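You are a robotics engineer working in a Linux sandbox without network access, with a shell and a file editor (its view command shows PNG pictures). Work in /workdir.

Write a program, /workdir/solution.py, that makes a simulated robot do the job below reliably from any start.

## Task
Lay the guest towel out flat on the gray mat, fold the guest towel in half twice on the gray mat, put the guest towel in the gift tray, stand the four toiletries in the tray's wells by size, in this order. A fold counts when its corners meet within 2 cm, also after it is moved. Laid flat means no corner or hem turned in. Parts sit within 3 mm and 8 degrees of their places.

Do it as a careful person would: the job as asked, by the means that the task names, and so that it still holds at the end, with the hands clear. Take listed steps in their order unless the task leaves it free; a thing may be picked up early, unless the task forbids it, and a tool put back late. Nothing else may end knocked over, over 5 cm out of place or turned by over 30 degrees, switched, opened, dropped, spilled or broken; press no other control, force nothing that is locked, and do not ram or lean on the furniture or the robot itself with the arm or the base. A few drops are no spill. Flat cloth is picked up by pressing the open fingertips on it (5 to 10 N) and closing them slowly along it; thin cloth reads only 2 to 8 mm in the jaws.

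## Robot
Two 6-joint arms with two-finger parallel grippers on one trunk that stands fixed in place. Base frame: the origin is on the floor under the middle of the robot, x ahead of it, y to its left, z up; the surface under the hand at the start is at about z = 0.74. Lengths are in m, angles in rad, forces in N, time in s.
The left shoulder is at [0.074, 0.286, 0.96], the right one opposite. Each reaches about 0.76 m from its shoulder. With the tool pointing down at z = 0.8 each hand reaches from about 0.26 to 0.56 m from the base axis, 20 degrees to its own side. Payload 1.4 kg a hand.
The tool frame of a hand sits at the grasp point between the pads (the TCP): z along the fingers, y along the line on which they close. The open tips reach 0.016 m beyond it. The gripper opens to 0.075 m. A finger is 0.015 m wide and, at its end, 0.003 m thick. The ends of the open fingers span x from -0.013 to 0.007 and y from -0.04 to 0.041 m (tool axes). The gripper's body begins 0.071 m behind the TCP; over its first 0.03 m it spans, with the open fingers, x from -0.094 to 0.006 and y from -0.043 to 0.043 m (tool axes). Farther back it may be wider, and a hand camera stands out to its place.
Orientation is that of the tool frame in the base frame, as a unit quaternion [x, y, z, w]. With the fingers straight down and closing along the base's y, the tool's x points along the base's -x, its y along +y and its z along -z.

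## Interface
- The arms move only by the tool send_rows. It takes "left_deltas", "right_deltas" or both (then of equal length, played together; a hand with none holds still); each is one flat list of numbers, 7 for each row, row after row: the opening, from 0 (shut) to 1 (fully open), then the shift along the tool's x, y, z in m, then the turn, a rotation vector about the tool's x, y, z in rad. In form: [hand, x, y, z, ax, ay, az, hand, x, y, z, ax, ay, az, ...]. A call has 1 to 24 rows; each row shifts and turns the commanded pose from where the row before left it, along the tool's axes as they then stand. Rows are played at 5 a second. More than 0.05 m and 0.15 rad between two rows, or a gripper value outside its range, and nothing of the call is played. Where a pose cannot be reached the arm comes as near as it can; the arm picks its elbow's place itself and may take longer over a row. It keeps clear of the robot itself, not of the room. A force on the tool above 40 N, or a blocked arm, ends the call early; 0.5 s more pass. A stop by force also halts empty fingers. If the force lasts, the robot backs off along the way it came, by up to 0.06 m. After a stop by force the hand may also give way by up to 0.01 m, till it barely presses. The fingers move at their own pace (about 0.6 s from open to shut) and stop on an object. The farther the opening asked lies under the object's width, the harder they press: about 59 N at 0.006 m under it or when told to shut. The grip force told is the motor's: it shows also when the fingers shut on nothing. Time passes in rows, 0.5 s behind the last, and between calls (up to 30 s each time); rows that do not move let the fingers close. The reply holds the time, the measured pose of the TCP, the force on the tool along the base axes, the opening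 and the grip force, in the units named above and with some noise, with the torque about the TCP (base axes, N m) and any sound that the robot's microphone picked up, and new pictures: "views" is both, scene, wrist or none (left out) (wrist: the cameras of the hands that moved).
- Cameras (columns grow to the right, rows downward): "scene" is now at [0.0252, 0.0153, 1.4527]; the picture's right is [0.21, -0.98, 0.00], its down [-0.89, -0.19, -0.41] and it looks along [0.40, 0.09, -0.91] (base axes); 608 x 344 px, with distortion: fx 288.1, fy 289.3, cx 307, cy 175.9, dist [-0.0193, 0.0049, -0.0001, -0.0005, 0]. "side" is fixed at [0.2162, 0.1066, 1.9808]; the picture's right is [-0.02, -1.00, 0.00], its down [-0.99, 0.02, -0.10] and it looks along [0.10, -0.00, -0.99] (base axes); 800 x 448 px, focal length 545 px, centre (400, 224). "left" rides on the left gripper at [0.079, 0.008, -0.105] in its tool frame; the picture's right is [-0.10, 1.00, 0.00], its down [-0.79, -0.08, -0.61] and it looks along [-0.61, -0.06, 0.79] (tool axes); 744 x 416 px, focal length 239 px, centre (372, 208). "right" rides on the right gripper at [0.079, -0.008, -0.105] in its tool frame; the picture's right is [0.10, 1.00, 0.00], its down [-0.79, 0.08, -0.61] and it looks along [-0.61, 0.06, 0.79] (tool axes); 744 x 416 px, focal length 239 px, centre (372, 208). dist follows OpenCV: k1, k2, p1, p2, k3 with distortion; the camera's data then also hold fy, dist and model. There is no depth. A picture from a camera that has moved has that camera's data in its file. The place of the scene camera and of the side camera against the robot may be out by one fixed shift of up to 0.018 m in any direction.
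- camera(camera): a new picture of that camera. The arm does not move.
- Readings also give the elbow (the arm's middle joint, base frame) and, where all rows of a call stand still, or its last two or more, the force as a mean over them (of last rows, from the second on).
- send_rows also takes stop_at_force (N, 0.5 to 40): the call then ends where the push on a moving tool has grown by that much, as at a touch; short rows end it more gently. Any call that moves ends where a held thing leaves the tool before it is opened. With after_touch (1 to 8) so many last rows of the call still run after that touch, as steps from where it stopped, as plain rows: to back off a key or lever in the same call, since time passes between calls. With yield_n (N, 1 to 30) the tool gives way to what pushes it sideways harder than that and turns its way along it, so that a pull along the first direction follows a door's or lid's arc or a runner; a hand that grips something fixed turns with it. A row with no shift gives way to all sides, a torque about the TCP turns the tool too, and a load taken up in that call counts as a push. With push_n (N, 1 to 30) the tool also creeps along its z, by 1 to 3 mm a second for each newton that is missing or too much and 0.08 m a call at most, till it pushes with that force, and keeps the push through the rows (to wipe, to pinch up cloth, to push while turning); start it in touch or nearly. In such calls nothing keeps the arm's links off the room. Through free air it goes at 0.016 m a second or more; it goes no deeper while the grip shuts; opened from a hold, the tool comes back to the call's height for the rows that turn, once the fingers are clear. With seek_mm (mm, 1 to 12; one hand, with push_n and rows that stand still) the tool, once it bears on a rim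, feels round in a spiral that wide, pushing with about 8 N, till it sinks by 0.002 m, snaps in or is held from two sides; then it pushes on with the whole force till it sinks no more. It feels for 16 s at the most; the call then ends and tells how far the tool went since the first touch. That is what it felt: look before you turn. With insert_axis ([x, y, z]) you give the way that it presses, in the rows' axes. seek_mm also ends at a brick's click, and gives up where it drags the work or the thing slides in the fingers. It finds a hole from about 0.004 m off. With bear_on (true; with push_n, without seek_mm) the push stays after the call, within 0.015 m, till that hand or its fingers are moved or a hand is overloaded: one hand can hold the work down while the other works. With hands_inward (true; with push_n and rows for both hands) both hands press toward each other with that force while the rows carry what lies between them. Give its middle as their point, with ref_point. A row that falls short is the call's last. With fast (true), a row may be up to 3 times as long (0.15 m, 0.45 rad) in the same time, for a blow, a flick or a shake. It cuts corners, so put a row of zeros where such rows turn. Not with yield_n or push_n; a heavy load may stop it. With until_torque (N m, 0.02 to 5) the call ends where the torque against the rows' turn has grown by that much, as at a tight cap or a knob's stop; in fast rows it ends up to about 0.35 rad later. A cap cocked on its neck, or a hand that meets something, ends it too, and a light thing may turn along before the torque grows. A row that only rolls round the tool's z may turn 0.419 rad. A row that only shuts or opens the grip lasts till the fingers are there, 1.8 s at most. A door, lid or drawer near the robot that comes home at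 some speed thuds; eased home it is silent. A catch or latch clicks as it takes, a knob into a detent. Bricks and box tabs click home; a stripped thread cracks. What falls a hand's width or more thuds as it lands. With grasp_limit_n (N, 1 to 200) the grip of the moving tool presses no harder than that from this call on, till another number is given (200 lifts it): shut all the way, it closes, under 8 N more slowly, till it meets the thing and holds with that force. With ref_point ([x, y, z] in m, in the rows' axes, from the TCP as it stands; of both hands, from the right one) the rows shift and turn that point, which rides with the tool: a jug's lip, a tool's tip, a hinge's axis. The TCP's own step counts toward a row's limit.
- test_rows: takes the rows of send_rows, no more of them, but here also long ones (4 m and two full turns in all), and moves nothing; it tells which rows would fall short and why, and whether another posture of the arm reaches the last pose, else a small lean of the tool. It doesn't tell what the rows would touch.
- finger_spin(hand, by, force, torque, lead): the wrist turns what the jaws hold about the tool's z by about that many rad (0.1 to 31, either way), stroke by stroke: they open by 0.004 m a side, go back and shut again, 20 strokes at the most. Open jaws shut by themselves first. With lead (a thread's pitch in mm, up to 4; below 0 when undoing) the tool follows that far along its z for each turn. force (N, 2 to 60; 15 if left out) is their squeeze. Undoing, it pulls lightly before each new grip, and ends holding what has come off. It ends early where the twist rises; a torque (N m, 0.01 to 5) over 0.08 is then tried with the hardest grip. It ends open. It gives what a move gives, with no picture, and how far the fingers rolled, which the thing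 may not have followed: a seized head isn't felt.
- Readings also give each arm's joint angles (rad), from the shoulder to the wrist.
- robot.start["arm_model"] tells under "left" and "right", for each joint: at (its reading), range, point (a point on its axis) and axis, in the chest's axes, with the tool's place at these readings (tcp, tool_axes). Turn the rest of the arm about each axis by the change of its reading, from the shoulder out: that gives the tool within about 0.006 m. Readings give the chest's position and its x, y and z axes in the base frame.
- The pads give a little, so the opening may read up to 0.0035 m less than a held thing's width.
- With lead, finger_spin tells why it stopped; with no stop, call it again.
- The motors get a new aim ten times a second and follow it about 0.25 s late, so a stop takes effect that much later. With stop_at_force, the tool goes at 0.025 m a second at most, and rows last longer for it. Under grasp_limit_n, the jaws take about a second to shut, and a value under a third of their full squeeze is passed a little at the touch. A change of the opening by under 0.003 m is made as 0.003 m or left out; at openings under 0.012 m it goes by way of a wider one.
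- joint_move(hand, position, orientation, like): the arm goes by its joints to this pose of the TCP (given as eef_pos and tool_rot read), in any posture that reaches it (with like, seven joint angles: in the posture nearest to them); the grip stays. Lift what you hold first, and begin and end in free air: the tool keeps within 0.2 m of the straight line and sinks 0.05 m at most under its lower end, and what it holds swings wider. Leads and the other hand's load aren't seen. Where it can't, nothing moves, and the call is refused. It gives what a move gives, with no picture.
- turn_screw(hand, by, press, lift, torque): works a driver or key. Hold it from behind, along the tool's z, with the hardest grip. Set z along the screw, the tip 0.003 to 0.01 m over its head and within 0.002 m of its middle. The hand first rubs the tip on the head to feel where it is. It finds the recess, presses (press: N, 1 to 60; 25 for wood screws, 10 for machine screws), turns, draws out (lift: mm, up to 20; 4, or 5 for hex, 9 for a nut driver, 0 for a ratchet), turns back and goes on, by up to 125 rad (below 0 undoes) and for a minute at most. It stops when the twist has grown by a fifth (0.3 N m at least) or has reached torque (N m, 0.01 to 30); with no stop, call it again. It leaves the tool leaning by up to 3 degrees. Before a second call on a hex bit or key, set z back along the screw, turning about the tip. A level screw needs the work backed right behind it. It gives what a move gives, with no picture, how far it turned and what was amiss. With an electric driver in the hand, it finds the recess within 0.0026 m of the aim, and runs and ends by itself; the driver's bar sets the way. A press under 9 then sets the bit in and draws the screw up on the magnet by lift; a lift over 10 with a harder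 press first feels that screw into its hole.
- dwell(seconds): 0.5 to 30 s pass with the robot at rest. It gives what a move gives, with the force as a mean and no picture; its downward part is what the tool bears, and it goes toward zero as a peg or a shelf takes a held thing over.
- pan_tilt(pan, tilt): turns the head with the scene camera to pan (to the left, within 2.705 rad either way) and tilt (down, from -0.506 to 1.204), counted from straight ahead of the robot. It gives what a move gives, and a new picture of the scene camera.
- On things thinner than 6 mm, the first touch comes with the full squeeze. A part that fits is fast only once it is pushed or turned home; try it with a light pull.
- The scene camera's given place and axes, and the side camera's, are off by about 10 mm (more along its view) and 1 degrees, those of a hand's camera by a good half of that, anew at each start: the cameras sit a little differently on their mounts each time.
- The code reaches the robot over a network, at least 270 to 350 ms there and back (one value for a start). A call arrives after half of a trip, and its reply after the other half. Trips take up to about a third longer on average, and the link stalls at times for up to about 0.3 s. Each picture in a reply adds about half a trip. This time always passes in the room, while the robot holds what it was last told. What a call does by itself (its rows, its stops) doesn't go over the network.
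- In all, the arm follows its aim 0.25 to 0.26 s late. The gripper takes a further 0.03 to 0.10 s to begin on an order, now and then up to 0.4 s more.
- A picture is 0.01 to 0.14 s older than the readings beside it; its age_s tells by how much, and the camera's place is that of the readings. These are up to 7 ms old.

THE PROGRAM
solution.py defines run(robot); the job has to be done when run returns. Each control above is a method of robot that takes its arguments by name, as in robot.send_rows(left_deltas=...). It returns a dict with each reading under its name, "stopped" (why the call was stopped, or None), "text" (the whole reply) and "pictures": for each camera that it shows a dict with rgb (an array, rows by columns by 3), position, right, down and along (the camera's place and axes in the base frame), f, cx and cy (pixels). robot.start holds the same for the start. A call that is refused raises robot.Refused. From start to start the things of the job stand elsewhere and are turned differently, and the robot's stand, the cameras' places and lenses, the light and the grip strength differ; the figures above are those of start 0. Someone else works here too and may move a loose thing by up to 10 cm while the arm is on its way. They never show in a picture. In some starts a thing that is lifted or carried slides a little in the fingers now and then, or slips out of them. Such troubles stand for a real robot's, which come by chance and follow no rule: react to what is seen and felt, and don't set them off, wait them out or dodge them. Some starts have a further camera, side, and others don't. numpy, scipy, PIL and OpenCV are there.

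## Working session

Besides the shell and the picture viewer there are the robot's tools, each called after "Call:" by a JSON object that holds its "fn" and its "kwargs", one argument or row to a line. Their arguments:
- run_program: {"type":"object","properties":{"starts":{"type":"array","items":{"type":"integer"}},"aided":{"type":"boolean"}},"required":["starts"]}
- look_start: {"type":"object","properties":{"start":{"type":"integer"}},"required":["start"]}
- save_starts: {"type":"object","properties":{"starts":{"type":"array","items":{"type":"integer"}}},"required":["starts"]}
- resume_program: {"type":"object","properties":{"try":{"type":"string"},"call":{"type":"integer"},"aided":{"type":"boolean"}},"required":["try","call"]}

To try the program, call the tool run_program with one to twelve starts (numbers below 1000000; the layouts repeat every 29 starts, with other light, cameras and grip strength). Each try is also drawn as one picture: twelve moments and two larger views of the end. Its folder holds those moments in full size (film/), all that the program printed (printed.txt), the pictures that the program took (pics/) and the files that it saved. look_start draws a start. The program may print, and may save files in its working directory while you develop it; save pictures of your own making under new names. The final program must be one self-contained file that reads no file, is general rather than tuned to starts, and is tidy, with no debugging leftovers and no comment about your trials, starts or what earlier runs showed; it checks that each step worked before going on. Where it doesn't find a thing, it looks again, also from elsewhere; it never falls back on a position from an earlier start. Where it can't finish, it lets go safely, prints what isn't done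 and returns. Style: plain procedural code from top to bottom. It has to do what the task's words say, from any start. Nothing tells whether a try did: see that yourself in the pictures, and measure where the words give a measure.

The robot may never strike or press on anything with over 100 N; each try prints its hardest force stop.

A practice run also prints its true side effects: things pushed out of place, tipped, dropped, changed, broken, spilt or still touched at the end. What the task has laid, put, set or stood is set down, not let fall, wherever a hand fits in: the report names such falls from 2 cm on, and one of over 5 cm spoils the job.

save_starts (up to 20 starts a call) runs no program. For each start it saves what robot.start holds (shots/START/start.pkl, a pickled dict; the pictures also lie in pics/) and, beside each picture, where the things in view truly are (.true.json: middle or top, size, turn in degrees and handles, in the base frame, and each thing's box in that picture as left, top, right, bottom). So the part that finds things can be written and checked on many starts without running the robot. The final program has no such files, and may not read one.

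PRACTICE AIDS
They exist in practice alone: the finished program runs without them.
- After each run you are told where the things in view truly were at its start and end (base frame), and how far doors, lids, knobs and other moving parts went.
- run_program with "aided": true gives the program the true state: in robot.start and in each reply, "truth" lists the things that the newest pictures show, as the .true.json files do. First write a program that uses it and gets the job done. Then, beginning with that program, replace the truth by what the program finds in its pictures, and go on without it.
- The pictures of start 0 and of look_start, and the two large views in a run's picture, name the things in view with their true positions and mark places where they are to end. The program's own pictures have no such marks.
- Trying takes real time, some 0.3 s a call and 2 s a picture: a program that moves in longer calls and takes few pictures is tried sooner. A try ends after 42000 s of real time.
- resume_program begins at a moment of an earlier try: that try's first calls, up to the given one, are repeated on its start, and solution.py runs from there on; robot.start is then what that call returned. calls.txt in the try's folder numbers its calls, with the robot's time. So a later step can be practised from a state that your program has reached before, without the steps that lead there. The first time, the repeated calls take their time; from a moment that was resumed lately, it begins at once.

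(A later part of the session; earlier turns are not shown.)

```bash
cd /workdir && cat tools/ops.py; cat tmp/w1.py; python3 tools/ops.py 029 | uniq | cut -c1-170 | head -90
```

```text
# ops.py RUN : corner offsets (cm; along = toward the open end, across = toward the hems) after each fold / carry
import sys,re,glob,numpy as np
for d in sorted(glob.glob(f'/workdir/runs/{sys.argv[1]}_*')):
    out=[]; order=None; w=''; way=-1 if "'way': -1" in open(d+'/log.txt').read() else 1
    for l in open(d+'/log.txt'):
        if l.startswith('  #'): continue
        if re.match(r"\[\d+\] \{",l): V=eval(l[l.index('{'):]); out.append(l.split()[0]+str({k:V.get(k) for k in sys.argv[2:]}))
        m=re.match(r"\[\d+\] how (.*)",l)
        if m: w+=' '+m[1].replace(' ','')
        m=re.match(r'\[(\d+)\] closed \w+ \[.*?\] ([\d.]+)',l)
        if m: w+=' w%.1f'%(1000*float(m[2]))
        m=re.match(r'\[\d+\] slip \[.*?\] \[(.*?)\]',l)
        if m: w+=' cant%.2f'%abs(float(m[1].split()[1]))
        if 'FLAT' in l: w=''
        if 'MISS' in l and order is not None: out.append('   MISS'+w); w=''
        m=re.match(r'\[(\d+)\] (fold1|fold2|after (?!slide)\w+) TOWEL (\[\[.*?\]\]) open \S+ top (\S+)',l)
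        if not m: continue
        c=np.array(eval(m[3]))*100
        if m[2]=="fold1":
            y=np.argsort(c[:,1]); R=y[:2][np.argsort(c[y[:2],2])]; L=y[2:][np.argsort(c[y[2:],2])]; order=[L[0],L[1],R[1],R[0]][::way]; c=c[order]
            al=(c[0]-c[3])[:2]; al/=np.linalg.norm(al); hd=np.arctan2(al[1],al[0]); M=np.array([al,[way*al[1],-way*al[0]]]).T
            out.append('   %3s fold1 stays(%+.1f %+.1f) moves(%+.1f %+.1f) top %.1f'%(m[1],*(c[1]-c[0])[:2]@M,*(c[2]-c[3])[:2]@M,float(m[4])*100-74.1)+w); w=''; continue
        c=c[order]; rest=open(d+'/log.txt').read().split(l)[-1]; p=re.match(r'\[\d+\] packet \[(.*?)\]',re.sub(r'  #.*\n','',rest))
        if p and m[2]!='held2': hd=float(p[1].split()[2])
        al=np.array([np.cos(hd),np.sin(hd)]); o=(c-c[0])[:,:2]@np.array([al,[way*al[1],-way*al[0]]]).T; D=np.linalg.norm(o[:,None]-o,axis=-1)
        out.append('   %3s %-10s al %+.1f %+.1f %+.1f  ac %+.1f %+.1f %+.1f  z %s gap %.1f span %.1f top %.1f'%(m[1],m[2],*o[1:,0],*o[1:,1],np.round(c[:,2]-c[:,2].min(),1),o[2,0]-o[3,0],D.max(),float(m[4])*100-74.1)+w); w=''
    print(d[-9:],*[o+'\n' for o in out],end='\n' if not out else '')
import sys,re,glob,numpy as np
for d in sorted(glob.glob('/workdir/runs/02[789]_*')):
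    on=False; order=None
    for l in open(d+'/log.txt'):
        m=re.match(r'\[(\d+)\] ([\w ]+?) TOWEL (\[\[.*?\]\])',l)
        if m:
            c=np.array(eval(m[3]))*100
            if m[2]=='fold1':
                y=np.argsort(c[:,1]); R=y[:2][np.argsort(c[y[:2],2])]; Lf=y[2:][np.argsort(c[y[2:],2])]; order=[Lf[0],Lf[1],R[1],R[0]][::-1]
                if '027' in d: order=order[::-1]
            if order is None: continue
            c=c[order]; sp=np.linalg.norm(c[:,None,:2]-c[:,:2],axis=-1).max()
            if m[2]=='nipped': on=True; ws=[]; over=None; t=m[1]; sp0=prev
            if m[2]=='over4': over=c[:,2]-c[3,2]
            if on and m[2] in('after mat','after tray'):
                on=False
                if sp0<3.6: print(d[-13:].replace('start',''),t,m[2][6:],'span %.1f>%.1f'%(sp0,sp),'w',w0,' '.join(ws[:5]),'dz',None if over is None else np.round(over[:3],1),last)
            prev=sp
        k=re.match(r'\[\d+\] closed \w+ \[(.*?)\] ([\d.]+)',l)
        if k: w0='%.1f'%(float(k[2])*1000)
        if 'scene.png' in l: last=re.search(r"(\d+_scene.png)",l)[1]
        k=re.search(r' w([\d.]+) g([\d.]+)',l)
        if on and k and l.startswith('  #'): ws.append('%.1f'%(float(k[1])*1000))
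start2088 [15]{}
    213 fold1 stays(+0.8 -0.4) moves(+0.5 +0.2) top 2.3 w4.2 w4.6
    253 fold2      al +0.4 +1.2 -1.9  ac -0.2 -0.8 -1.0  z [0.  0.5 1.1 1.9] gap 3.1 span 3.1 top 5.3 w8.0 cant0.40
    318 after mat  al +1.1 +1.8 -0.4  ac -0.1 -1.3 -1.8  z [0.  0.2 1.2 2.5] gap 2.2 span 2.3 top 5.1 (0.0,0.027,0.05,'slip') w16.3 cant0.76
    337 after pat  al +1.0 +1.8 -0.2  ac -0.0 -1.2 -1.9  z [0.  0.2 1.  1.9] gap 2.0 span 2.2 top 4.8
    376 after mat  al +15.1 +15.2 +13.1  ac -1.9 -2.7 -3.2  z [0.6 0.  1.1 1.4] gap 2.1 span 15.4 top 5.4 (0.6,0.005,0.062,'pin') w16.7
 [376]{}
    MISS w6.5 w6.8
start2119 [14]{}
    206 fold1 stays(-0.0 -0.1) moves(+0.5 -0.0) top 2.4 w3.6 w6.4
    242 fold2      al +0.1 +0.8 -0.4  ac -0.2 +0.1 +0.0  z [0.  1.  2.  2.1] gap 1.2 span 1.2 top 4.4 w14.4 cant0.65
    292 after mat  al +0.6 +2.1 +0.6  ac +0.0 +0.8 +1.2  z [0.  0.6 1.3 1.9] gap 1.5 span 2.2 top 3.7 (0.6,0.005,0.062,'pin') w12.4
    310 after pat  al +0.7 +2.1 +0.7  ac +0.2 +0.9 +1.3  z [0.  0.6 1.3 1.8] gap 1.5 span 2.3 top 3.7
    346 after mat  al +9.6 +11.1 +9.6  ac -3.4 -1.7 -1.3  z [0.  0.  0.1 0.9] gap 1.5 span 11.2 top 4.3 (0.0,0.045,0.05,'slip') w12.0 cant0.75
 [346]{}
    MISS w7.6 w8.0 w6.8 w7.2 w4.8
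    MISS w6.0 w6.4 w5.6 w0.0 w0.0
start2149 [19]{}
    210 fold1 stays(-0.4 +0.5) moves(+0.7 -0.1) top 2.4 w5.6 w3.6
    245 fold2      al -0.4 +0.7 -2.3  ac +0.4 +0.0 +0.1  z [0.  0.5 1.2 3.2] gap 3.0 span 3.0 top 4.7 w14.4 cant0.80
    288 after mat  al +0.2 +1.6 -0.2  ac +0.7 +0.1 +0.8  z [0.  0.3 1.1 2.3] gap 1.8 span 1.9 top 4.7 (0.0,0.045,0.05,'slip') w15.2 cant0.76
    306 after pat  al +0.3 +1.5 -0.3  ac +0.8 +0.1 +0.8  z [0.  0.3 1.  2.1] gap 1.8 span 1.9 top 4.6
    344 after mat  al -1.3 -0.1 -2.1  ac +1.4 +0.9 +1.2  z [0.  0.3 0.4 2.3] gap 2.1 span 2.5 top 5.0 (0.0,0.027,0.05,'pin') w17.6
    362 after pat  al -1.3 +0.1 -1.9  ac +1.4 +0.8 +1.1  z [0.  0.2 0.4 2.1] gap 2.0 span 2.2 top 5.0
    399 after mat  al -0.3 +1.0 -0.9  ac +1.7 +0.8 +1.8  z [0.  0.5 0.8 2.1] gap 1.9 span 2.1 top 4.5 (0.6,0.005,0.062,'slip') w16.8 cant0.75
    418 after pat  al -0.5 +0.8 -1.0  ac +1.7 +0.8 +1.8  z [0.  0.3 0.7 2. ] gap 1.8 span 2.0 top 4.5
    460 after mat  al +0.2 +1.2 -0.8  ac +1.6 +0.9 +2.1  z [0.  0.8 1.2 2.3] gap 2.0 span 2.4 top 5.0 (0.3,0.015,0.062,'slip') w15.2 cant0.76
    478 after pat  al +0.2 +1.2 -0.8  ac +1.8 +1.1 +2.2  z [0.  0.6 0.9 2. ] gap 2.1 span 2.3 top 4.2
    519 after mat  al +12.9 +14.1 +12.5  ac +1.1 +0.3 +0.7  z [0.  1.1 1.1 2.5] gap 1.6 span 14.1 top 4.4 (0.0,0.027,0.05,'slip') w16.8 cant0.76
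 [519]{}
    MISS w5.2 w2.4
start2180 [14]{}
    752 fold1 stays(-0.3 +0.3) moves(+0.8 +0.5) top 2.3 w3.8 w3.2
    796 fold2      al -0.5 +1.2 -1.2  ac +0.5 +1.3 +1.2  z [0.  0.4 0.3 1.9] gap 2.4 span 2.4 top 4.9 w9.9 cant0.76
 [804]{}
start2211 [14]{}
    176 fold1 stays(+0.4 -0.2) moves(+1.4 +1.3) top 2.3 w4.7 w3.5
    216 fold2      al +0.3 -37.0 -37.4  ac -0.1 -0.4 +0.6  z [0.  0.6 1.5 0. ] gap 0.3 span 37.7 top 2.2 w9.4 cant0.60
 [223]{}
    MISS w4.3 w4.3
    MISS w0.0
    MISS w7.8 w8.6 w3.5
start2241 [14]{}
    209 fold1 stays(+0.0 +0.2) moves(+0.3 -0.0) top 2.4 w4.8 w4.8
    252 fold2      al -0.1 +0.8 -0.8  ac +0.3 +1.2 +0.7  z [0.  0.5 1.4 2.4] gap 1.6 span 1.7 top 4.4 w13.6 cant0.75
    300 after mat  al +1.2 +3.1 +1.9  ac +0.6 +1.7 +1.8  z [0.  0.  0.1 1.1] gap 1.2 span 3.5 top 3.5 (0.3,0.015,0.062,'slip') w13.6 cant0.76
    319 after pat  al +1.2 +3.1 +1.7  ac +0.6 +1.7 +1.9  z [0.  0.  0.2 1. ] gap 1.3 span 3.5 top 3.4
    360 after mat  al +2.4 +4.1 +3.0  ac -3.9 -2.8 -2.1  z [0.  0.  0.2 1. ] gap 1.1 span 5.0 top 3.0 (0.0,0.027,0.05,'slip') w12.8 cant0.76
    379 after pat  al +2.5 +4.2 +3.0  ac -3.8 -2.7 -2.0  z [0.  0.  0.2 0.8] gap 1.2 span 5.0 top 3.1
    423 after mat  al +4.9 +8.9 +7.5  ac -3.7 -8.6 -7.3  z [0.  0.  0.3 1.4] gap 1.4 span 12.4 top 3.1 (0.6,0.005,0.062,'pin') w14.6
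 [423]{}
    MISS w7.7 w4.6 w5.3 w6.2 w6.2
start2271 [15]{}
    448 fold1 stays(-0.4 -0.3) moves(+0.1 -1.5) top 2.3 w4.7 w4.7
    493 fold2      al -0.5 +0.2 -7.0  ac -0.2 -1.8 +1.8  z [0.  0.8 2.6 0.9] gap 7.2 span 8.0 top 4.8 w10.1 cant0.45
 [501]{}
start2302 [14]{}
    206 fold1 stays(+0.1 -0.3) moves(+0.2 +0.6) top 2.3 w3.4 w2.9
    244 fold2      al -0.0 +1.0 -2.6  ac -0.3 +0.2 +0.3  z [0.  0.6 1.8 1.9] gap 3.6 span 3.6 top 4.5 w13.1 cant0.60
    293 after mat  al -0.0 +1.0 -2.5  ac +0.9 +1.0 +3.0  z [0.  0.7 1.1 2. ] gap 3.5 span 4.0 top 4.1 (0.6,0.005,0.062,'pin') w13.1
    311 after pat  al -0.0 +0.9 -2.6  ac +0.8 +0.9 +2.8  z [0.  0.5 0.7 1.8] gap 3.5 span 4.0 top 4.0
    351 after mat  al +0.0 +1.0 -2.3  ac -0.3 -0.6 +1.0  z [0.  0.6 1.1 2. ] gap 3.3 span 3.7 top 4.0 (0.0,0.045,0.05,'slip') w14.2 cant0.76
    370 after pat  al +0.0 +1.0 -2.3  ac -0.3 -0.6 +1.1  z [0.  0.6 1.1 1.9] gap 3.3 span 3.7 top 4.0
    413 after mat  al +0.3 +1.5 -1.3  ac -0.6 -1.7 +0.3  z [0.  0.6 1.  2.1] gap 2.8 span 3.4 top 4.2 (0.0,0.027,0.05,'pin') w16.0
    431 after pat  al +0.3 +1.5 -1.2  ac -0.6 -1.7 +0.3  z [0.  0.5 1.  2. ] gap 2.6 span 3.3 top 4.1
    473 after mat  al +1.0 +1.6 -1.2  ac -1.3 -2.6 +0.2  z [0.  0.2 0.5 1.9] gap 2.8 span 4.0 top 3.9 (0.6,0.005,0.062,'slip') w14.8 cant0.76
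    493 after pat  al +1.0 +1.8 -1.1  ac -1.4 -2.7 +0.1  z [0.  0.2 0.6 1.7] gap 2.9 span 4.0 top 3.8
    534 after mat  al +1.4 +2.2 -0.7  ac -2.4 -3.5 -0.8  z [0.  0.  0.6 1.9] gap 2.9 span 4.1 top 3.3 (0.3,0.015,0.062,'slip') w13.5 cant0.76
    554 after pat  al +1.5 +2.3 -0.6  ac -2.3 -3.5 -1.0  z [0.1 0.  0.6 1.8] gap 2.8 span 4.2 top 3.3
 [554]{}
start2334 [14]{}
    676 fold1 stays(+0.5 -1.2) moves(+0.7 -0.3) top 2.3 w6.0 w4.8
    717 fold2      al +0.3 +2.7 +1.7  ac -1.1 +0.3 +0.9  z [0.  0.5 0.  2. ] gap 1.0 span 2.7 top 3.9 w14.9 cant0.75
 [724]{}
start2365 [14]{}
    206 fold1 stays(+0.2 +0.1) moves(+0.8 -0.4) top 2.2 w3.6 w3.3
    247 fold2      al -0.0 +1.1 -1.2  ac +0.2 -0.2 -0.3  z [0.  0.6 0.9 2.5] gap 2.3 span 2.3 top 5.7 w5.1 cant0.40
    310 after mat  al +2.1 +3.2 +0.8  ac -1.5 -5.1 -4.6  z [0.  0.8 1.9 3.2] gap 2.4 span 6.0 top 3.4 (0.0,0.027,0.05,'pin') w18.6
    331 after pat  al +1.7 +2.7 +0.5  ac -1.7 -5.4 -4.9  z [0.  0.8 1.2 2.3] gap 2.2 span 6.0 top 3.2
 [331]{}
start2395 [14]{}
start2426 [13]{}
    204 fold1 stays(+0.1 -0.6) moves(+0.4 -0.2) top 2.3 w4.5 w4.6
    243 fold2      al +0.6 +6.1 +2.1  ac -0.1 -25.1 -29.2  z [10.1 11.   0.   2.8] gap 4.0 span 29.2 top 3.3 w16.2 cant0.65
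 [250]{}
    MISS w4.2 w5.0 w7.2 w4.6 w7.2 w0.0 w0.0
    MISS w0.0 w3.7
```

```bash
cd /workdir && cat > tools/deltas.py <<'EOF'
# deltas.py RUN... : change of the layer offsets by each carry
import sys,re,subprocess,numpy as np
for run in sys.argv[1:]:
    prev=None
    for l in subprocess.run(['python3','/workdir/tools/ops.py',run],capture_output=True,text=True).stdout.split('\n'):
        if l.startswith(('start','_start')) or 'start' in l[:10]: name=l.split()[0]; prev=None
        m=re.match(r'\s+(\d+) (fold2|after \w+)\s+al (\S+) (\S+) (\S+)\s+ac (\S+) (\S+) (\S+).*span (\S+) top \S+(.*)',l)
        if not m: continue
        o=np.array([float(x) for x in m.groups()[2:8]]); sp=float(m[9])
        if m[2] in('after mat','after tray') and prev is not None and prev[1]<3.7:
            d=o-prev[0]
            print(run,name[-4:],m[1].rjust(4),m[2][6:].ljust(4),'al %+.1f %+.1f %+.1f ac %+.1f %+.1f %+.1f'%tuple(d),' span %.1f>%.1f'%(prev[1],sp),m[10])
        prev=o,sp
EOF
python3 tools/deltas.py 027 028 029 030 | cut -c1-150
```

```text
027 1433  347 mat  al +18.2 +18.2 +18.9 ac -2.2 -1.3 -2.1  span 3.4>20.8  w7.7
027 1482  323 mat  al +0.1 +0.1 +0.2 ac +0.2 +0.0 +0.3  span 2.2>2.2  w14.7
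027 1482  381 tray al +1.2 +1.4 +2.3 ac +0.0 -0.6 -0.8  span 2.2>3.0  w9.3
027 1529  330 mat  al +1.3 +1.5 +1.7 ac -0.2 +1.4 +3.0  span 2.9>4.7  w8.8
027 1559  269 mat  al +0.0 +0.6 +0.5 ac -0.6 -0.9 +0.0  span 3.6>4.1  w12.5
027 1596  417 tray al +3.2 +4.4 +3.6 ac +0.3 +0.3 +1.2  span 3.0>3.6  w14.7
027 1633  431 mat  al +0.7 +1.2 +1.4 ac -0.1 -1.1 -0.5  span 2.8>4.1  w8.6
027 1663  444 tray al +0.5 +0.1 +2.8 ac +0.0 +0.3 -0.5  span 2.6>3.3  w9.7
027 1663  500 mat  al +3.0 +4.8 +2.7 ac -6.0 -2.1 -2.7  span 3.3>7.0  w8.1
028 1743  338 tray al +0.8 +0.6 -0.7 ac -0.1 +0.0 +0.1  span 1.8>3.2  w8.6
028 1743  385 tray al +0.6 +0.7 +1.0 ac -0.7 -0.8 -0.3  span 3.2>3.0  w9.2
028 1791  307 tray al +2.1 +1.9 +3.5 ac -1.3 -0.7 -1.2  span 2.0>2.7  w8.9 cant0.75
028 1791  350 tray al +2.6 -8.9 -7.7 ac +1.5 +20.0 +22.2  span 2.7>23.0  w12.9 cant0.76
028 1819  338 tray al +3.1 -11.7 -10.0 ac -8.6 -10.3 -8.9  span 3.6>16.2  w11.5 cant0.65
028 1866  327 tray al +3.3 -1.1 -0.2 ac +0.7 -21.4 -22.9  span 3.4>23.8  w20.5 cant0.14
028 1886  297 tray al +1.0 +1.6 +2.5 ac +0.0 -0.2 +0.0  span 2.6>1.8  w16.0 cant0.61
028 1886  348 tray al +4.9 +6.3 +6.5 ac -0.5 -0.6 -0.6  span 1.8>6.8  w15.6 cant0.61
028 1926  306 tray al +2.9 +3.1 +3.8 ac +0.3 -0.2 +0.5  span 2.7>3.3  w19.1
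028 1968  339 tray al +0.9 +1.4 +1.8 ac +0.1 -0.4 +0.8  span 1.7>2.2  w13.2 cant0.76
028 1968  383 tray al -0.2 +4.7 +5.2 ac +0.5 +0.2 -0.5  span 2.2>6.8  w17.8 cant0.75
028 2000  320 tray al +0.7 -2.8 -2.4 ac -21.6 -22.3 -24.2  span 1.9>24.4  w20.3 cant0.21
028 2048  318 tray al +1.6 +1.9 +2.9 ac -2.3 -2.4 -2.2  span 2.2>2.6  w16.2 cant0.27
029 2088  318 mat  al +0.7 +0.6 +1.5 ac +0.1 -0.5 -0.8  span 3.1>2.3  (0.0,0.027,0.05,'slip') w16.3 cant0.76
029 2088  376 mat  al +14.1 +13.4 +13.3 ac -1.9 -1.5 -1.3  span 2.2>15.4  (0.6,0.005,0.062,'pin') w16.7
029 2119  292 mat  al +0.5 +1.3 +1.0 ac +0.2 +0.7 +1.2  span 1.2>2.2  (0.6,0.005,0.062,'pin') w12.4
029 2119  346 mat  al +8.9 +9.0 +8.9 ac -3.6 -2.6 -2.6  span 2.3>11.2  (0.0,0.045,0.05,'slip') w12.0 cant0.75
029 2149  288 mat  al +0.6 +0.9 +2.1 ac +0.3 +0.1 +0.7  span 3.0>1.9  (0.0,0.045,0.05,'slip') w15.2 cant0.76
029 2149  344 mat  al -1.6 -1.6 -1.8 ac +0.6 +0.8 +0.4  span 1.9>2.5  (0.0,0.027,0.05,'pin') w17.6
029 2149  399 mat  al +1.0 +0.9 +1.0 ac +0.3 +0.0 +0.7  span 2.2>2.1  (0.6,0.005,0.062,'slip') w16.8 cant0.75
029 2149  460 mat  al +0.7 +0.4 +0.2 ac -0.1 +0.1 +0.3  span 2.0>2.4  (0.3,0.015,0.062,'slip') w15.2 cant0.76
029 2149  519 mat  al +12.7 +12.9 +13.3 ac -0.7 -0.8 -1.5  span 2.3>14.1  (0.0,0.027,0.05,'slip') w16.8 cant0.76
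029 2241  300 mat  al +1.3 +2.3 +2.7 ac +0.3 +0.5 +1.1  span 1.7>3.5  (0.3,0.015,0.062,'slip') w13.6 cant0.76
029 2241  360 mat  al +1.2 +1.0 +1.3 ac -4.5 -4.5 -4.0  span 3.5>5.0  (0.0,0.027,0.05,'slip') w12.8 cant0.76
029 2302  293 mat  al +0.0 +0.0 +0.1 ac +1.2 +0.8 +2.7  span 3.6>4.0  (0.6,0.005,0.062,'pin') w13.1
029 2302  473 mat  al +0.7 +0.1 +0.0 ac -0.7 -0.9 -0.1  span 3.3>4.0  (0.6,0.005,0.062,'slip') w14.8 cant0.76
029 2365  310 mat  al +2.1 +2.1 +2.0 ac -1.7 -4.9 -4.3  span 2.3>6.0  (0.0,0.027,0.05,'pin') w18.6
030 2514  676 mat  al -0.3 +0.0 +1.0 ac -4.0 -3.6 -3.7  span 1.9>4.8  (0.0,0.02,0.06,0.065,0.025,0.45,15) w23.8
030 2546  652 mat  al +0.2 +4.0 +6.2 ac +0.3 -5.2 -6.4  span 1.6>8.6  (0.3,0.025,0.028,0.06,0.008,0.45,15) w12.6
030 2546  973 mat  al +4.2 +13.9 +16.3 ac -2.1 -1.6 -4.8  span 2.1>17.0  (0.0,0.03,0.035,0.06,0.025,0.2,200) w8.5
030 2608  336 mat  al +4.1 +4.8 +3.8 ac +3.4 +5.8 +5.2  span 1.1>8.6  (0.6,0.016,0.016,0.06,0.012,0.45,200) w7.6
030 2608  721 mat  al +0.0 +0.0 -1.2 ac +0.0 -0.4 -0.6  span 1.0>2.0  (0.0,0.015,0.035,0.072,0.012,0.45,15) w23.0
030 2608  774 mat  al +3.2 +3.1 +3.6 ac +0.7 +0.9 +0.8  span 2.0>3.9  (0.0,0.022,0.035,0.065,0.025,0.45,15) w23.0
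030 2611  729 mat  al -0.4 +1.6 +3.3 ac -0.4 -3.3 -3.2  span 2.1>4.2  (0.0,0.015,0.035,0.072,0.012,0.45,15) w17.5
030 2651  506 mat  al +1.8 +2.1 +2.7 ac +0.3 +0.5 +0.4  span 1.4>3.4  (0.0,0.022,0.035,0.065,0.025,0.45,15) w26.3
030 2651  557 mat  al -1.6 -2.0 -2.2 ac -0.6 -0.8 -1.4  span 3.4>1.4  (0.6,0.022,0.022,0.07,0.025,0.45,15) w22.6
030 2651  612 tray al +4.7 +6.1 +6.8 ac +10.5 +10.9 +10.7  span 1.4>12.9  (0.0,0.02,0.06,0.065,0.025,0.45,15) w25.5
```

```bash
cd /workdir && grep -n "HOWS\|how\|inset\|depth4\|packet_grip" src/x13.py src/x14.py src/x15.py | cut -c1-330 | head -20
```

```text
src/x13.py:6:    park(HANDS); rim,shown=towel_outline(z); return rim,tw(tag)
src/x13.py:22:    V=dict(inset=(0.011,0.02)[v%2],flap1=(0.04,0.038,0.042)[v%3],from2=0.03,depth2=0.035,flap2=(0.055,0.045)[v//2%2],across2=(0.0,-0.005)[v//6],
src/x14.py:6:    park(HANDS); rim,shown=towel_outline(z); return rim,tw(tag)
src/x14.py:24:           inset=0.02,flap1=dict(left=0.038+0.002*way,right=0.038-0.002*way),depth2=0.035,flap2=0.038,across2=0.0,drag=0.01,brush3=0.04,aside=0.02,depth=0.05,least=0.0,end=430); log(V)
src/x15.py:6:    park(HANDS); rim,shown=towel_outline(z); return rim,tw(tag)
src/x15.py:18:HOWS=[(0.0,0.027,0.05,'slip'),(0.6,0.005,0.062,'pin'),(0.0,0.045,0.05,'slip'),(0.0,0.027,0.05,'pin'),(0.6,0.005,0.062,'slip'),(0.3,0.015,0.062,'slip')]
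src/x15.py:23:           inset=0.02,flap1=dict(left=0.040,right=0.039),across2=-0.003,drag=0.01,brush3=0.0,end=700)
src/x15.py:42:            V['how']=HOWS[k%6]; k+=1; log('how',V['how'])
src/x15.py:43:            goal=np.append(from_frame([0.115,0.02],state['place']),state['place'][2]-np.pi/2-0.25-0.8*V['how'][0])
```

```bash
cd /workdir && cat src/k_wells.py
```

```text
# ---------------------------------------------------------------- standing the toiletries in their wells

SPINS = np.arange(24) * np.pi / 12
GRIP_FORCE = 40.0
NUDGES = np.array([[0, 0], [1, 0], [-1, 0], [0, 1], [0, -1]]) * 0.002


def note_tray(pose):
    state["tray"] = pose
    state["solids"].update(tray_solids(pose))
    if "towel" in state["solids"]:
        state["solids"]["towel"] = np.append(from_frame(COMPARTMENT, pose), pose[2]), np.array([0.06, 0.09]), 0.0, 0.795


def well(name, tray=None):
    return at(from_frame([WELL_LINE, WELLS[name][0]], state["tray"] if tray is None else tray), FLOOR)


def without_load(view):
    """The picture with the towel and the toiletries blanked out."""
    return without_things({**view, "hidden": view["hidden"] | grown(cloth(view) > 0.5, 2)}, state["things"])


def other_views():
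    """Pictures of the table from the head and then from the hands, each taken only when it is asked for."""
    park(HANDS)
    yield look("scene")
    for pan in (-0.3, 0.8):
        view = seen("scene", state["robot"].pan_tilt(pan=pan, tilt=1.1))
        state["robot"].pan_tilt(pan=0.3, tilt=1.1)
        yield view
    for hand, x, y in (("right", 0.36, -0.28), ("right", 0.33, -0.05), ("left", 0.33, 0.1), ("left", 0.36, 0.45)):
        travel({hand: ([x, y, 0.97], (bearing(hand, [x, y]), 0.0, 0.3))}, JAW, "wrist")
        view = seen(hand)
        park([hand])
        yield view


def shows(view, name, foot, axes):
    """Whether a picture has a toiletry's colour where it would be at this pose."""
    body, cap = thing_pixels(view, name, foot, axes)
    return own_colour(view, name)[grown(body | cap, 2)].sum() > 0.25 * (cap if name == "pot" else body).sum() > 1


def take_stock(stood):
    """Note anew where the tray and the toiletries are; returns those of the stood ones that are still in their wells."""
    known, tray = {}, None
    for view in other_views():
        if tray is None:
            tray = tray_near(without_load(view))
            if tray is not None and (length(tray - state["tray"]) > 0.03 or length(tray[:2] - state["tray"][:2]) > 0.008):
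                note_tray(tray)
        for name in [name for name in ("pot", "tube", "balm", "vial") if name not in known]:
            pose = (well(name), np.eye(3)) if name in stood else state["things"].get(name)
            if pose is None or not shows(view, name, *pose):
                pose = find_thing(without_things(view, known), name, state["mat"][:2], 0.7)
            if pose is not None:
                known[name] = pose
                note_thing(name, *pose)
        if tray is not None and len(known) == len(TOILETRIES):
            break
    state["things"] = known
    log("stock", tray, [(name, off_truth(name, *pose)) for name, pose in known.items()])
    return {name for name in stood if name in known and length(known[name][0][:2] - well(name)[:2]) < 0.02}


def tray_near(view):
    """The tray's pose in a picture: near where it was last seen, else anywhere; None if it doesn't show."""
    pose, counts = fit_tray(view, state["tray"], (6, 4, 3, 2))
    return pose if counts[1] > max(0.5 * counts[0], 40) else find_tray(view)


def grasp_pose(name, foot, axes, spin, lean):
    """The fingertips' middle and the hand's axes for a grasp across a toiletry's upper part."""
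    R = axes @ grip_axes(np.stack(np.broadcast_arrays(spin, 0.0, lean), -1))
    return foot + axes[:, 2] * (TOILETRIES[name][4] - TOILETRIES[name][5] + 0.006) + R[..., 2] * 0.006, R


def best_spin(hand, name, foot, axes, lean, spare):
    """The turn about a toiletry's axis that leaves arm, hand and camera the most room, and a cost that is above 10 if none does."""
    tips, R = grasp_pose(name, foot, axes, SPINS, lean)
    places = tips - R[..., 2] * TIP
    points = hand_points(hand, min(2 * TOILETRIES[name][0] + spare, JAW))
    margin = np.minimum(*(reach_margin(hand, places + UP * z, R) for z in (-0.005, 0.06)))
    room = clearance(places[:, None] + points @ R.transpose(0, 2, 1), [name]).min(1)
    low = foot + UP * 0.013 + unit(at(R[..., 0], 0.0)) * TOILETRIES[name][0]
    sight = low + np.linspace(0.1, 0.6, 8)[:, None, None] * (places + R @ [0.079, 0.0, -0.105] - low)
    cost = ramp(-margin, -0.4, 0) + 1.5 * ramp(-room, -0.012, 0) + 0.8 * ramp(-clearance(sight, [name]).min(0), -0.01, 0)
    cost += 0.1 * np.abs(joint_angles(hand, places, R)[0][:, 5]) + 10 * (margin < 0.08) + 10 * (room < -0.002)
    return SPINS[cost.argmin()], cost.min() + ramp(length(foot[:2] - arm_base(hand)), 0.4, 0.7)


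def plan_move(name):
    """The hand and its lean that serve best to take a toiletry to its well, or to a bare place if it lies, and that place."""
    foot, axes = state["things"][name]
    lying = axes[2, 2] < 0.5
    plans = []
    for hand in HANDS:
        for lean in (-0.9, -0.8, 0.8, 0.9, 1.0, 1.1) if lying else np.arange(-8, 10) * 0.1:
            cost = best_spin(hand, name, foot, axes, lean, 0.018)[1] + abs(lean - 0.1) + 3 * (lying and lean < 0)
            plans += [(cost + best_spin(hand, name, goal, np.eye(3), lean, 0.012)[1] + 2 * length(goal - foot), hand, lean, goal)
                      for goal in (free_spots(name) if lying else [well(name)])]
    plan = min(plans, key=lambda plan: plan[0])
    log("plan", name, plan)
    return plan[1:]


def free_spots(name):
    """Bare, level places near a toiletry, where it can be stood."""
    spots = plan_grid(0.02, (0.24, -0.25), (0.45, 0.45)).reshape(-1, 2)
    level = box_distance(in_frame(spots, state["mat"]), MAT) < -0.03
    for other, (pose, half, rounding, _) in state["solids"].items():
        beside = box_distance(in_frame(spots, pose), half) - rounding
        level &= np.abs(beside) > 0.03 if other == "board" else (beside > 0.045) | (other == name)
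    nearest = np.argsort(length(spots[level] - state["things"][name][0][:2]))
    return [at(spot, ground(spot)) for spot in spots[level][nearest[:40:4]]]


def close_look(hand, name):
    """Find a toiletry anew in the hand's newest picture; returns whether it is there."""
    view = seen(hand)
    others = {"vial", "balm"} & set(state["things"]) - {name}
    found = find_thing(without_things(view, others), name, state["things"][name][0][:2], 0.13)
    guesses = [pose for pose in (found, state["things"][name]) if pose is not None and shows(view, name, *pose)]
    if not guesses:
        return False
    foot, axes, agrees = max((fit_thing(view, name, *pose, np.array([0.005] * 3 + [0.12 if pose[1][2, 2] < 0.5 else 0.01] * 2))
                              for pose in guesses), key=lambda fit: fit[2])
    if agrees < 0.55:
        leaning = fit_thing(view, name, *guesses[0], np.array([0.007] * 3 + [0.22] * 2))
        foot, axes, agrees = leaning if leaning[2] > agrees + 0.2 else (foot, axes, agrees)
    if axes[2, 2] < 0.5 and name == "balm":
        ends = foot + np.array([np.linspace(0.004, 0.016, 9), np.linspace(0.049, 0.061, 9)])[..., None] * axes[:, 2]
        pinkness = np.median(sample(view["red"] - view["yellow"], project(view, ends)), 1)
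        if pinkness[0] > pinkness[1]:
            foot, axes = foot + axes[:, 2] * TOILETRIES[name][4], axes * [-1, 1, -1]
        log("pink", pinkness, axes[:, 2])
    log("close", name, round(state["score"], 2), len(guesses), round(agrees, 2), off_truth(name, foot, axes))
    if agrees > 0.4:
        note_thing(name, foot, axes)
    return agrees > 0.4


def approach(name):
    """Bring an open hand over a toiletry by sight; returns the hand, where it is to go and the pose for the grasp, or None."""
    plan = None
    for _ in range(6):
        before, height = state["things"][name], 0.012 if plan else 0.045
        hand, lean, goal = plan = plan or plan_move(name)
        tip, R = grasp_pose(name, *before, best_spin(hand, name, *before, lean, 0.018)[0], lean)
        park([other for other in HANDS if other != hand])
        there = travel({hand: (tip + UP * (TOILETRIES[name][5] + height), grip_angles(R))}, JAW, "wrist")
        if not there or not close_look(hand, name):
            return None
        foot, axes = state["things"][name]
        moved = length(foot - before[0]) + 0.03 * length(axes[:, 2] - before[1][:, 2])
        if moved > 0.03 or best_spin(hand, name, foot, axes, lean, 0.018)[1] > 10:
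            plan = None
        elif height < 0.02 and moved < 0.014:
            return hand, goal, tip_step(*grasp_pose(name, foot, axes, heading(-(axes.T @ R)[:, 0]), lean))[:2]
    return None


def pick(hand, name, p, R):
    """Grasp a toiletry at a pose; returns its foot and axes in the tool frame, or None."""
    width, over = 2 * TOILETRIES[name][0], measured(hand)[0][2] - p[2]
    correct({hand: (p + UP * over, R)})
    if not move({hand: [step(jaw=min(width + 0.018, JAW)), step(state["aim"][hand][0] - UP * over, rows=5), step(rows=2)]}):
        return None
    settle({hand: (p, R)}, 0.003, 1)
    move({hand: [step(jaw=0.0), step(rows=2)]}, grasp_limit_n=GRIP_FORCE, views="wrist")
    log("gripped", grip_width(hand), state["reply"][hand + "_finger_force"], measured(hand)[0] - p)
    (p, R), (foot, axes) = measured(hand), state["things"][name]
    pitch = np.arctan2(*(R.T @ axes)[::2, 2])
    return (R.T @ (foot - p) * [1, 0, 1], turn([0, pitch, 0]), 0.0) if abs(grip_width(hand) - width) < 0.007 else None


def in_hand(hand, name, held):
    """The held toiletry's foot and axes in the tool frame and their agreement with the hand's newest picture, or None."""
    view = seen(hand)
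    p, R = view["tool"]
    fit = fit_thing(view, name, p + R @ held[0], R @ held[1], np.array([0.003, 0.001, 0.003, 0.01, 0.02]))
    if fit[2] < max(0.8 * held[2], 0.4):
        slid = max((fit_thing(view, name, p + R @ held[0] - UP * drop, R @ held[1], np.array([0.008, 0.001, 0.008, 0.02, 0.2]))
                    for drop in (0.0, 0.022)), key=lambda fit: fit[2])
        log("slid", fit[2], slid[2])
        fit = slid if slid[2] > fit[2] + 0.12 else fit
    foot, axes, agrees = fit
    log("held", name, R.T @ (foot - p), R.T @ axes[:, 2], round(agrees, 2), off_truth(name, foot, axes))
    state["things"][name] = foot, axes
    return (R.T @ (foot - p), R.T @ axes, agrees) if agrees > 0.35 and grip_width(hand) > TOILETRIES[name][0] else None


def standing_pose(hand, held, foot):
    """The tool's pose, near its present one, that stands what it holds upright with its foot at a place."""
    R = measured(hand)[1]
    R = upright(R @ held[1][:, 2]).T @ R
    return foot - R @ held[0], R


def held_lean(held):
    return np.arctan2(-held[1][0, 2], -held[1][2, 2])


def bring(hand, name, held, goal):
    """Lift a held toiletry and carry it, with room under it to slide a little in the fingers, until it hangs over a place."""
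    lean = held_lean(held)
    R = grip_axes([best_spin(hand, name, goal, np.eye(3), lean, 0.012)[0], 0.0, lean])
    tip = goal + UP * 0.055 + R @ (UP * TIP - held[0])
    ring = held[0] + at(ray(SPINS[::2]) * TOILETRIES[name][0], 0.0) @ held[1].T
    points = np.vstack([ring, ring - held[1][:, 2] * 0.036, hand_points(hand, 2 * TOILETRIES[name][0])])
    start, first, last = aimed_tip(hand) + UP * 0.03, aimed_angles(hand), unwound(hand, tip, grip_angles(R))
    count = 4 + int(max(length(tip - start) / 0.025, length(last - first) / 0.15))
    places, angles = sweep(hand, start, tip, count), np.linspace(first, last, count + 1)
    lifts = np.arange(16) * 0.008
    needed = []
    for place, wish in zip(places, angles):
        p, R = air_step(hand, place, wish)[:2]
        around = p + points @ R.T + np.array([[0, 0, 0], [1, 1, 0], [1, -1, 0], [-1, 1, 0], [-1, -1, 0]])[:, None] * 0.004
        free = clearance(around + lifts[:, None, None, None] * UP, [name]).min((1, 2)) > 0.006
        needed.append(lifts[free.argmax() if free.any() else -1])
    places[:, 2] += ndimage.maximum_filter1d(needed, 5)
    log("bring", places[:, 2].max(), count)
    path = [tip_step(start, state["aim"][hand][1], rows=2)] + [air_step(hand, place, wish) for place, wish in zip(places, angles)]
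    return move({hand: path + [air_step(hand, tip, last, rows=2), step(rows=3)]}, 0.04, "wrist")


def well_in_view(hand, name):
    """Where the hand's newest picture shows the bottom of a toiletry's well, or None."""
    view = without_load(seen(hand))

    def sight(x):
        return nudged(view, np.array([x[4], x[5], 0, 0, 0, -x[3]])), tray_edges(x[:3], view["p"])
    for guess in (lambda: state["tray"], lambda: find_tray(view)):
        pose = guess()
        if pose is not None:
            x, counts = fit_outlines([(sight, range(6))], np.append(pose, [0, 0, 0]), [0.015, 0.015, 0.05, 0.005, 0.012, 0.012], (16, 11, 8, 5, 3, 2))
            log("tray", x - np.append(state["tray"], [0, 0, 0]), counts)
            if counts[0, 1] > max(0.6 * counts[0, 0], 30):
                note_tray(x[:3])
                fitted = sight(x)[0]
                return view["p"] + view["R"] @ fitted["R"].T @ (well(name) - fitted["p"])
    return None


def set_upright(hand, name, held, spot=None):
    """Carry the held toiletry to its well, or to a bare spot, line it up by sight and press it down; returns whether it is down."""
    misses, pushes = 0, 0
    if not bring(hand, name, held, well(name) if spot is None else spot):
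        return False
    for _ in range(20):
        held = in_hand(hand, name, held)
        bottom = held and (well_in_view(hand, name) if spot is None else spot)
        if bottom is None or pushes == len(NUDGES):
            return False
        p, R = measured(hand)
        foot, tilt = p + R @ held[0], np.arccos(min((R @ held[1])[2, 2], 1))
        off = foot - bottom - at(from_frame(NUDGES[pushes], np.array([0, 0, heading(R[:, 0])])), STRIP_TOP - FLOOR + 0.006)
        slack = (0.001 if spot is None else 0.004) + 0.0004 * misses
        log("well", off, round(tilt, 2), truth_in_well(name))
        misses += 1
        if length(off[:2]) > 0.025 or tilt > 0.25:
            bring(hand, name, held, bottom)
        elif length(off[:2]) > slack or abs(off[2]) > slack + 0.003 or tilt > 0.035 + 0.004 * misses:
            correct({hand: standing_pose(hand, held, foot - off)}, "wrist", 1.0 if misses < 4 else 0.6)
        else:
            move({hand: [step(rows=12)]}, push_n=6.0, insert_axis=(-state["aim"][hand][1][2]).tolist(), views=DEV_VIEWS)
            p, R = measured(hand)
            log("sunk", p + R @ held[0] - bottom, state["reply"][hand + "_ft_force"], truth_in_well(name))
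            if spot is not None or (p + R @ held[0] - bottom)[2] < 0.005:
                return True
            p = state["aim"][hand][0]
            move({hand: [step(p + UP * 0.022, rows=2), step(p + UP * 0.012, rows=2), step(rows=3)]}, views="wrist")
            misses, pushes = 0, pushes + 1
    return False


def release(hand, name):
    """Open the hand a little, and draw it up."""
    p, jaw = state["aim"][hand][0], min(2 * TOILETRIES[name][0] + 0.014, JAW)
    path = [step(jaw=jaw, rows=3), step(rows=2), step(p + UP * 0.02, rows=2), step(p + UP * 0.06), step(jaw=JAW, rows=3)]
    move({hand: path}, grasp_limit_n=200, views="wrist")


def in_well(hand, name):
    """Whether the hand's newest picture shows a toiletry upright and down in its well."""
    bottom = well_in_view(hand, name)
    if bottom is None:
        return False
    foot, _, agrees = fit_thing(seen(hand), name, bottom + UP * 0.003, np.eye(3), np.array([0.003, 0.003, 0.006, 0.01, 0.01]))
    log("in well", name, foot - bottom, agrees, truth_in_well(name))
    if agrees < 0.45 or length(foot[:2] - bottom[:2]) > 0.006 or foot[2] - bottom[2] > 0.008:
        return False
    note_thing(name, well(name), np.eye(3))
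    return True


def stand_in_well(name):
    """One go at taking a toiletry to its well, or at standing it up if it lies; returns whether it is in its well."""
    plan = approach(name)
    if plan is None:
        return False
    hand, goal, grasp = plan
    if length(state["things"][name][0][:2] - well(name)[:2]) < 0.02 and in_well(hand, name):
        return True
    spot = goal if state["things"][name][1][2, 2] < 0.5 else None
    held = pick(hand, name, *grasp)
    held = held and in_hand(hand, name, held)
    down = held and set_upright(hand, name, held, spot)
    if not down and grip_width(hand) > TOILETRIES[name][0]:
        held = held and in_hand(hand, name, held)
        if held:
            spot = min(free_spots(name), key=lambda spot: best_spin(hand, name, spot, np.eye(3), held_lean(held), 0.012)[1])
        if not held or not set_upright(hand, name, held, spot):
            move({hand: [step(rows=24)]}, push_n=3.0, insert_axis=(-state["aim"][hand][1][2]).tolist())
    release(hand, name)
    if down and spot is None and in_well(hand, name):
        return True
    close_look(hand, name)
    return False


def stand_toiletries():
    """Stand each toiletry in its well, the widest first; returns the names of those that aren't there in the end."""
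    goes, stood = dict.fromkeys(TOILETRIES, 0), set()
    while True:
        stood = take_stock(stood)
        to_do = [name for name in TOILETRIES if name in state["things"] and name not in stood and goes[name] < 6]
        if not to_do:
            return [name for name in TOILETRIES if name not in stood]
        for name in to_do:
            if dev_late(): return to_do
            goes[name] += 1
            if not stand_in_well(name):
                log("AGAIN", name)
                break
            log("DONE", name)
            stood.add(name)
```

```bash
cd /workdir && cat src/d_survey.py; grep -n "^def " src/c_see.py src/j_things.py; sed -n '/^def seen/,/^def [a-z]*(.*:$/p' src/c_see.py | head -60
```

```text
# ---------------------------------------------------------------- the table

MAT, MAT_TOP = np.array([0.2, 0.45]), 0.7413
PARK = {"left": (np.array([0.09, 0.55, 0.98]), tool_axes(1.4)), "right": (np.array([0.26, -0.48, 0.98]), tool_axes(-0.4))}
TOUR = {"left": [(0.40, 0.30, 0.98, 0.0, 0.45), (0.33, 0.10, 0.94, -1.6, 0.0), (0.25, 0.50, 0.92, -0.6, 0.0),
                 (0.38, 0.46, 0.94, 1.8, 0.25)],
        "right": [(0.36, -0.33, 0.98, 0.0, 0.45), (0.33, -0.28, 0.94, 1.4, 0.0), (0.26, 0.04, 0.93, 0.2, 0.2),
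                  (0.38, 0.10, 0.94, 2.2, 0.55)]}
ARM_SPREAD = np.array([0.012, 0.012, 0.012, 0.06, 0.05, 0.06, 0.03, 0.004, 0.007, 0.005, 0.01, 0.01, 0.01])
PLAY = np.array([0.005] * 3 + [0.001] * 3)
HEAD_SPREAD = np.array([0.015] * 3 + [0.015] * 3)


def plan_grid(cell, low=(0.0, -0.6), high=(0.9, 1.0)):
    return np.stack(np.meshgrid(np.arange(low[0], high[0], cell), np.arange(low[1], high[1], cell), indexing="ij"), -1)


def in_frame(points, pose):
    """Points in the frame of something that lies at pose (x, y, heading)."""
    d = np.asarray(points)[..., :2] - pose[:2]
    return np.stack([d @ ray(pose[2]), d @ left_of(ray(pose[2]))], -1)


def from_frame(points, pose):
    points = np.asarray(points, float)
    return pose[:2] + points[..., :1] * ray(pose[2]) + points[..., 1:2] * left_of(ray(pose[2]))


def box_distance(local, half):
    d = np.abs(local) - half
    return length(np.maximum(d, 0)) + np.minimum(d.max(-1), 0)


def best_match(layers, grid, pattern, size, angles):
    """The pose at which a pattern (weights for each layer, by place in its own frame) fits best, and its score."""
    cell = grid[1, 0, 0] - grid[0, 0, 0]
    span = np.arange(-int(size / cell), int(size / cell) + 1) * cell
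    local = np.stack(np.meshgrid(span, span, indexing="ij"), -1)
    best = -np.inf, None
    for angle in angles:
        weights = pattern(in_frame(local, np.array([0.0, 0.0, angle])))
        score = sum(cv2.filter2D(layer, -1, w.astype(np.float32), borderType=cv2.BORDER_CONSTANT)
                    for layer, w in zip(layers, weights))
        if score.max() > best[0]:
            best = score.max(), np.append(grid[np.unravel_index(score.argmax(), score.shape)], angle)
    return best[1], best[0]


def share(mask):
    return mask / max(mask.sum(), 1)


def find_mat(view):
    grid = plan_grid(0.008)
    wood = sample(ramp(view["yellow"], 0.15, 0.3), project(view, at(grid, TABLE)))

    def pattern(local):
        d = box_distance(local, MAT)
        return [share((d > 0) & (d < 0.024)) - 0.5 * share((d < 0) & (d > -0.024)) - 2 * share(d < 0)]
    pose, score = best_match([wood], grid, pattern, 0.55, np.radians(np.arange(-20, 21, 2)))
    return pose if score > 0.25 else None


def rectangle_edges(pose, half, z, channel, inward, count=24):
    corners = at(from_frame(half * np.array([[1, 1], [-1, 1], [-1, -1], [1, -1]]), pose), z)
    return np.vstack([straight_edge(a, b, at(left_of(unit(b - a)), 0.0) * inward, channel, count=count)
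                      for a, b in zip(corners, np.roll(corners, -1, 0))])


def calibrate(views, mat):
    """Fit the mat's place and the errors of both arms and of all cameras to the mat's edges."""
    slots = {"scene": np.arange(3, 9), "left": np.arange(9, 22), "right": np.arange(22, 35)}
    home = {h: reading(h, state["robot"].start) for h in HANDS}
    home_lines = {h: joint_lines(h, *home[h]) for h in HANDS}

    def error_of(name, x):
        error = x[slots[name]]
        if name in HANDS:
            error[7:10] += home[name][0] + error[7:10] - true_pose(name, *home[name], error, home_lines[name])[0]
        return error

    def sights(with_tray):
        found = []
        for k, view in enumerate(views):
            own = 38 + 6 * k + np.arange(6)
            used = np.concatenate([np.arange(3), slots[view["name"]], own, [35, 36, 37]])
            bright = np.percentile(view["light"][view["yellow"] >= np.percentile(view["yellow"], 85)], 75)
            shaded = view["hidden"] | (view["light"] < bright - 0.6) | (view["maps"][TRAY] > 0.7)

            def posed(x, view=view, own=own):
                return nudged(placed(view, error_of(view["name"], x)), x[own] * (view["name"] in HANDS))
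            found.append((lambda x, posed=posed, shaded=shaded: (
                {**posed(x), "hidden": shaded}, rectangle_edges(x[:3], MAT, MAT_TOP, WARM, 1, 50)), used))
            if with_tray:
                found.append((lambda x, posed=posed, eye=posed(x)["p"]: (posed(x), tray_edges(x[35:38], eye)[::2]), used))
        return found
    spread = np.concatenate([[0.03] * 3, HEAD_SPREAD, ARM_SPREAD, ARM_SPREAD, [0.03] * 3, *[PLAY] * len(views)])
    x = np.append(mat, np.zeros(len(spread) - 3))
    centre = x.copy()
    x, counts = fit_outlines(sights(False), x, spread, (40, 28, 18, 11, 7, 4))
    state["mat"] = x[:3]
    tray = find_tray(placed(views[0], error_of("scene", x)))
    if tray is not None:
        x[35:38] = centre[35:38] = tray
        x = fit_outlines(sights(True), x, spread, (5, 4, 3), centre)[0]
    names = np.array([view["name"] for view in views])
    if any(counts[names == name, 1].sum() < 0.3 * counts[names == name, 0].sum() for name in slots):
        return False
    state.update(mat=x[:3], head=error_of("scene", x), error={h: error_of(h, x) for h in HANDS})
    state["aim"] = {h: true_pose(h, *state["sent"][h]) for h in HANDS}
    state["tray"] = None if tray is None else x[35:38]
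    for name in slots:
        tints = []
        for view in (placed(view) for view in views if view["name"] == name):
            pixels = project(view, at(from_frame(plan_grid(0.02, -MAT + 0.03, MAT - 0.03), x[:3]), TABLE))
            free = (sample(view["hidden"], pixels, 1.0) == 0) & (sample(view["light"], pixels) > 4.3)
            tint = np.column_stack([sample(view["red"], pixels[free]), sample(view["yellow"], pixels[free])])
            tints.append(tint[length(tint) < 0.15] + view["cast"])
        if len(np.vstack(tints)) > 20:
            state["cast"][name] = tuple(np.median(np.vstack(tints), 0))
    return True


def survey():
    """Show the mat to all cameras, and learn from its edges how arms and cameras really stand."""
    state["robot"].pan_tilt(pan=0.3, tilt=1.1)
    replies = []
    for stops in zip(*TOUR.values()):
        paths = {h: [step(stop[:3], tool_axes(stop[3], stop[4], bearing(h, stop)), JAW), step()]
                 for h, stop in zip(TOUR, stops)}
        if not move(paths, speed=0.1, views="wrist"):
            return False
        replies.append(state["reply"])
    move({h: [step(*PARK[h])] for h in HANDS}, speed=0.1)
    scene = look("scene")
    views = [scene]
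    for hand in HANDS:
        lightest = np.max([reply["pictures"][hand]["rgb"] for reply in replies], 0)
        error = mount_error({**picture(hand, replies[0]), "rgb": lightest})
        if error is None:
            return False
        state["mount"][hand] = error
        views += [seen(hand, reply) for reply in replies]
    mat = find_mat(scene)
    return mat is not None and calibrate(views, mat)

src/c_see.py:11:def picture(name, reply=None):
src/c_see.py:26:def placed(view, error=None):
src/c_see.py:39:def nudged(view, change):
src/c_see.py:48:def look(name):
src/c_see.py:54:def seen(name, reply=None):
src/c_see.py:58:def distort(view, xy):
src/c_see.py:69:def project(view, points):
src/c_see.py:74:def rays(view, pixels):
src/c_see.py:82:def on_level(view, pixels, z):
src/c_see.py:87:def sample(image, pixels, outside=0.0):
src/c_see.py:92:def covered(view, points):
src/c_see.py:100:def grown(mask, pixels):
src/c_see.py:105:def finger_points(jaw, side):
src/c_see.py:109:def ramp(value, low, high):
src/c_see.py:113:def with_colours(view):
src/c_see.py:133:def fingertip_pixels(rgb):
src/c_see.py:153:def mount_error(view):
src/c_see.py:168:def edge(points, tangents, falling, channel, shown=True):
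src/c_see.py:175:def straight_edge(a, b, falling, channel, shown=True, count=24):
src/c_see.py:179:def find_edges(view, rows, window):
src/c_see.py:202:def fit_outlines(sights, x, spread, windows, centre=None):
src/j_things.py:13:def own_colour(view, name):
src/j_things.py:24:def upright(axis):
src/j_things.py:29:def thing_outline(name, eye):
src/j_things.py:48:def grain(layers, faint):
src/j_things.py:56:def fit_thing(view, name, foot, axes, spread):
src/j_things.py:79:def ground(xy):
src/j_things.py:85:def thing_pixels(view, name, foot, axes):
src/j_things.py:94:def find_thing(view, name, middle, size):
src/j_things.py:126:def note_thing(name, foot, axes):
src/j_things.py:136:def without_things(view, names):
def seen(name, reply=None):
    return with_colours(picture(name, reply))


def distort(view, xy):
```

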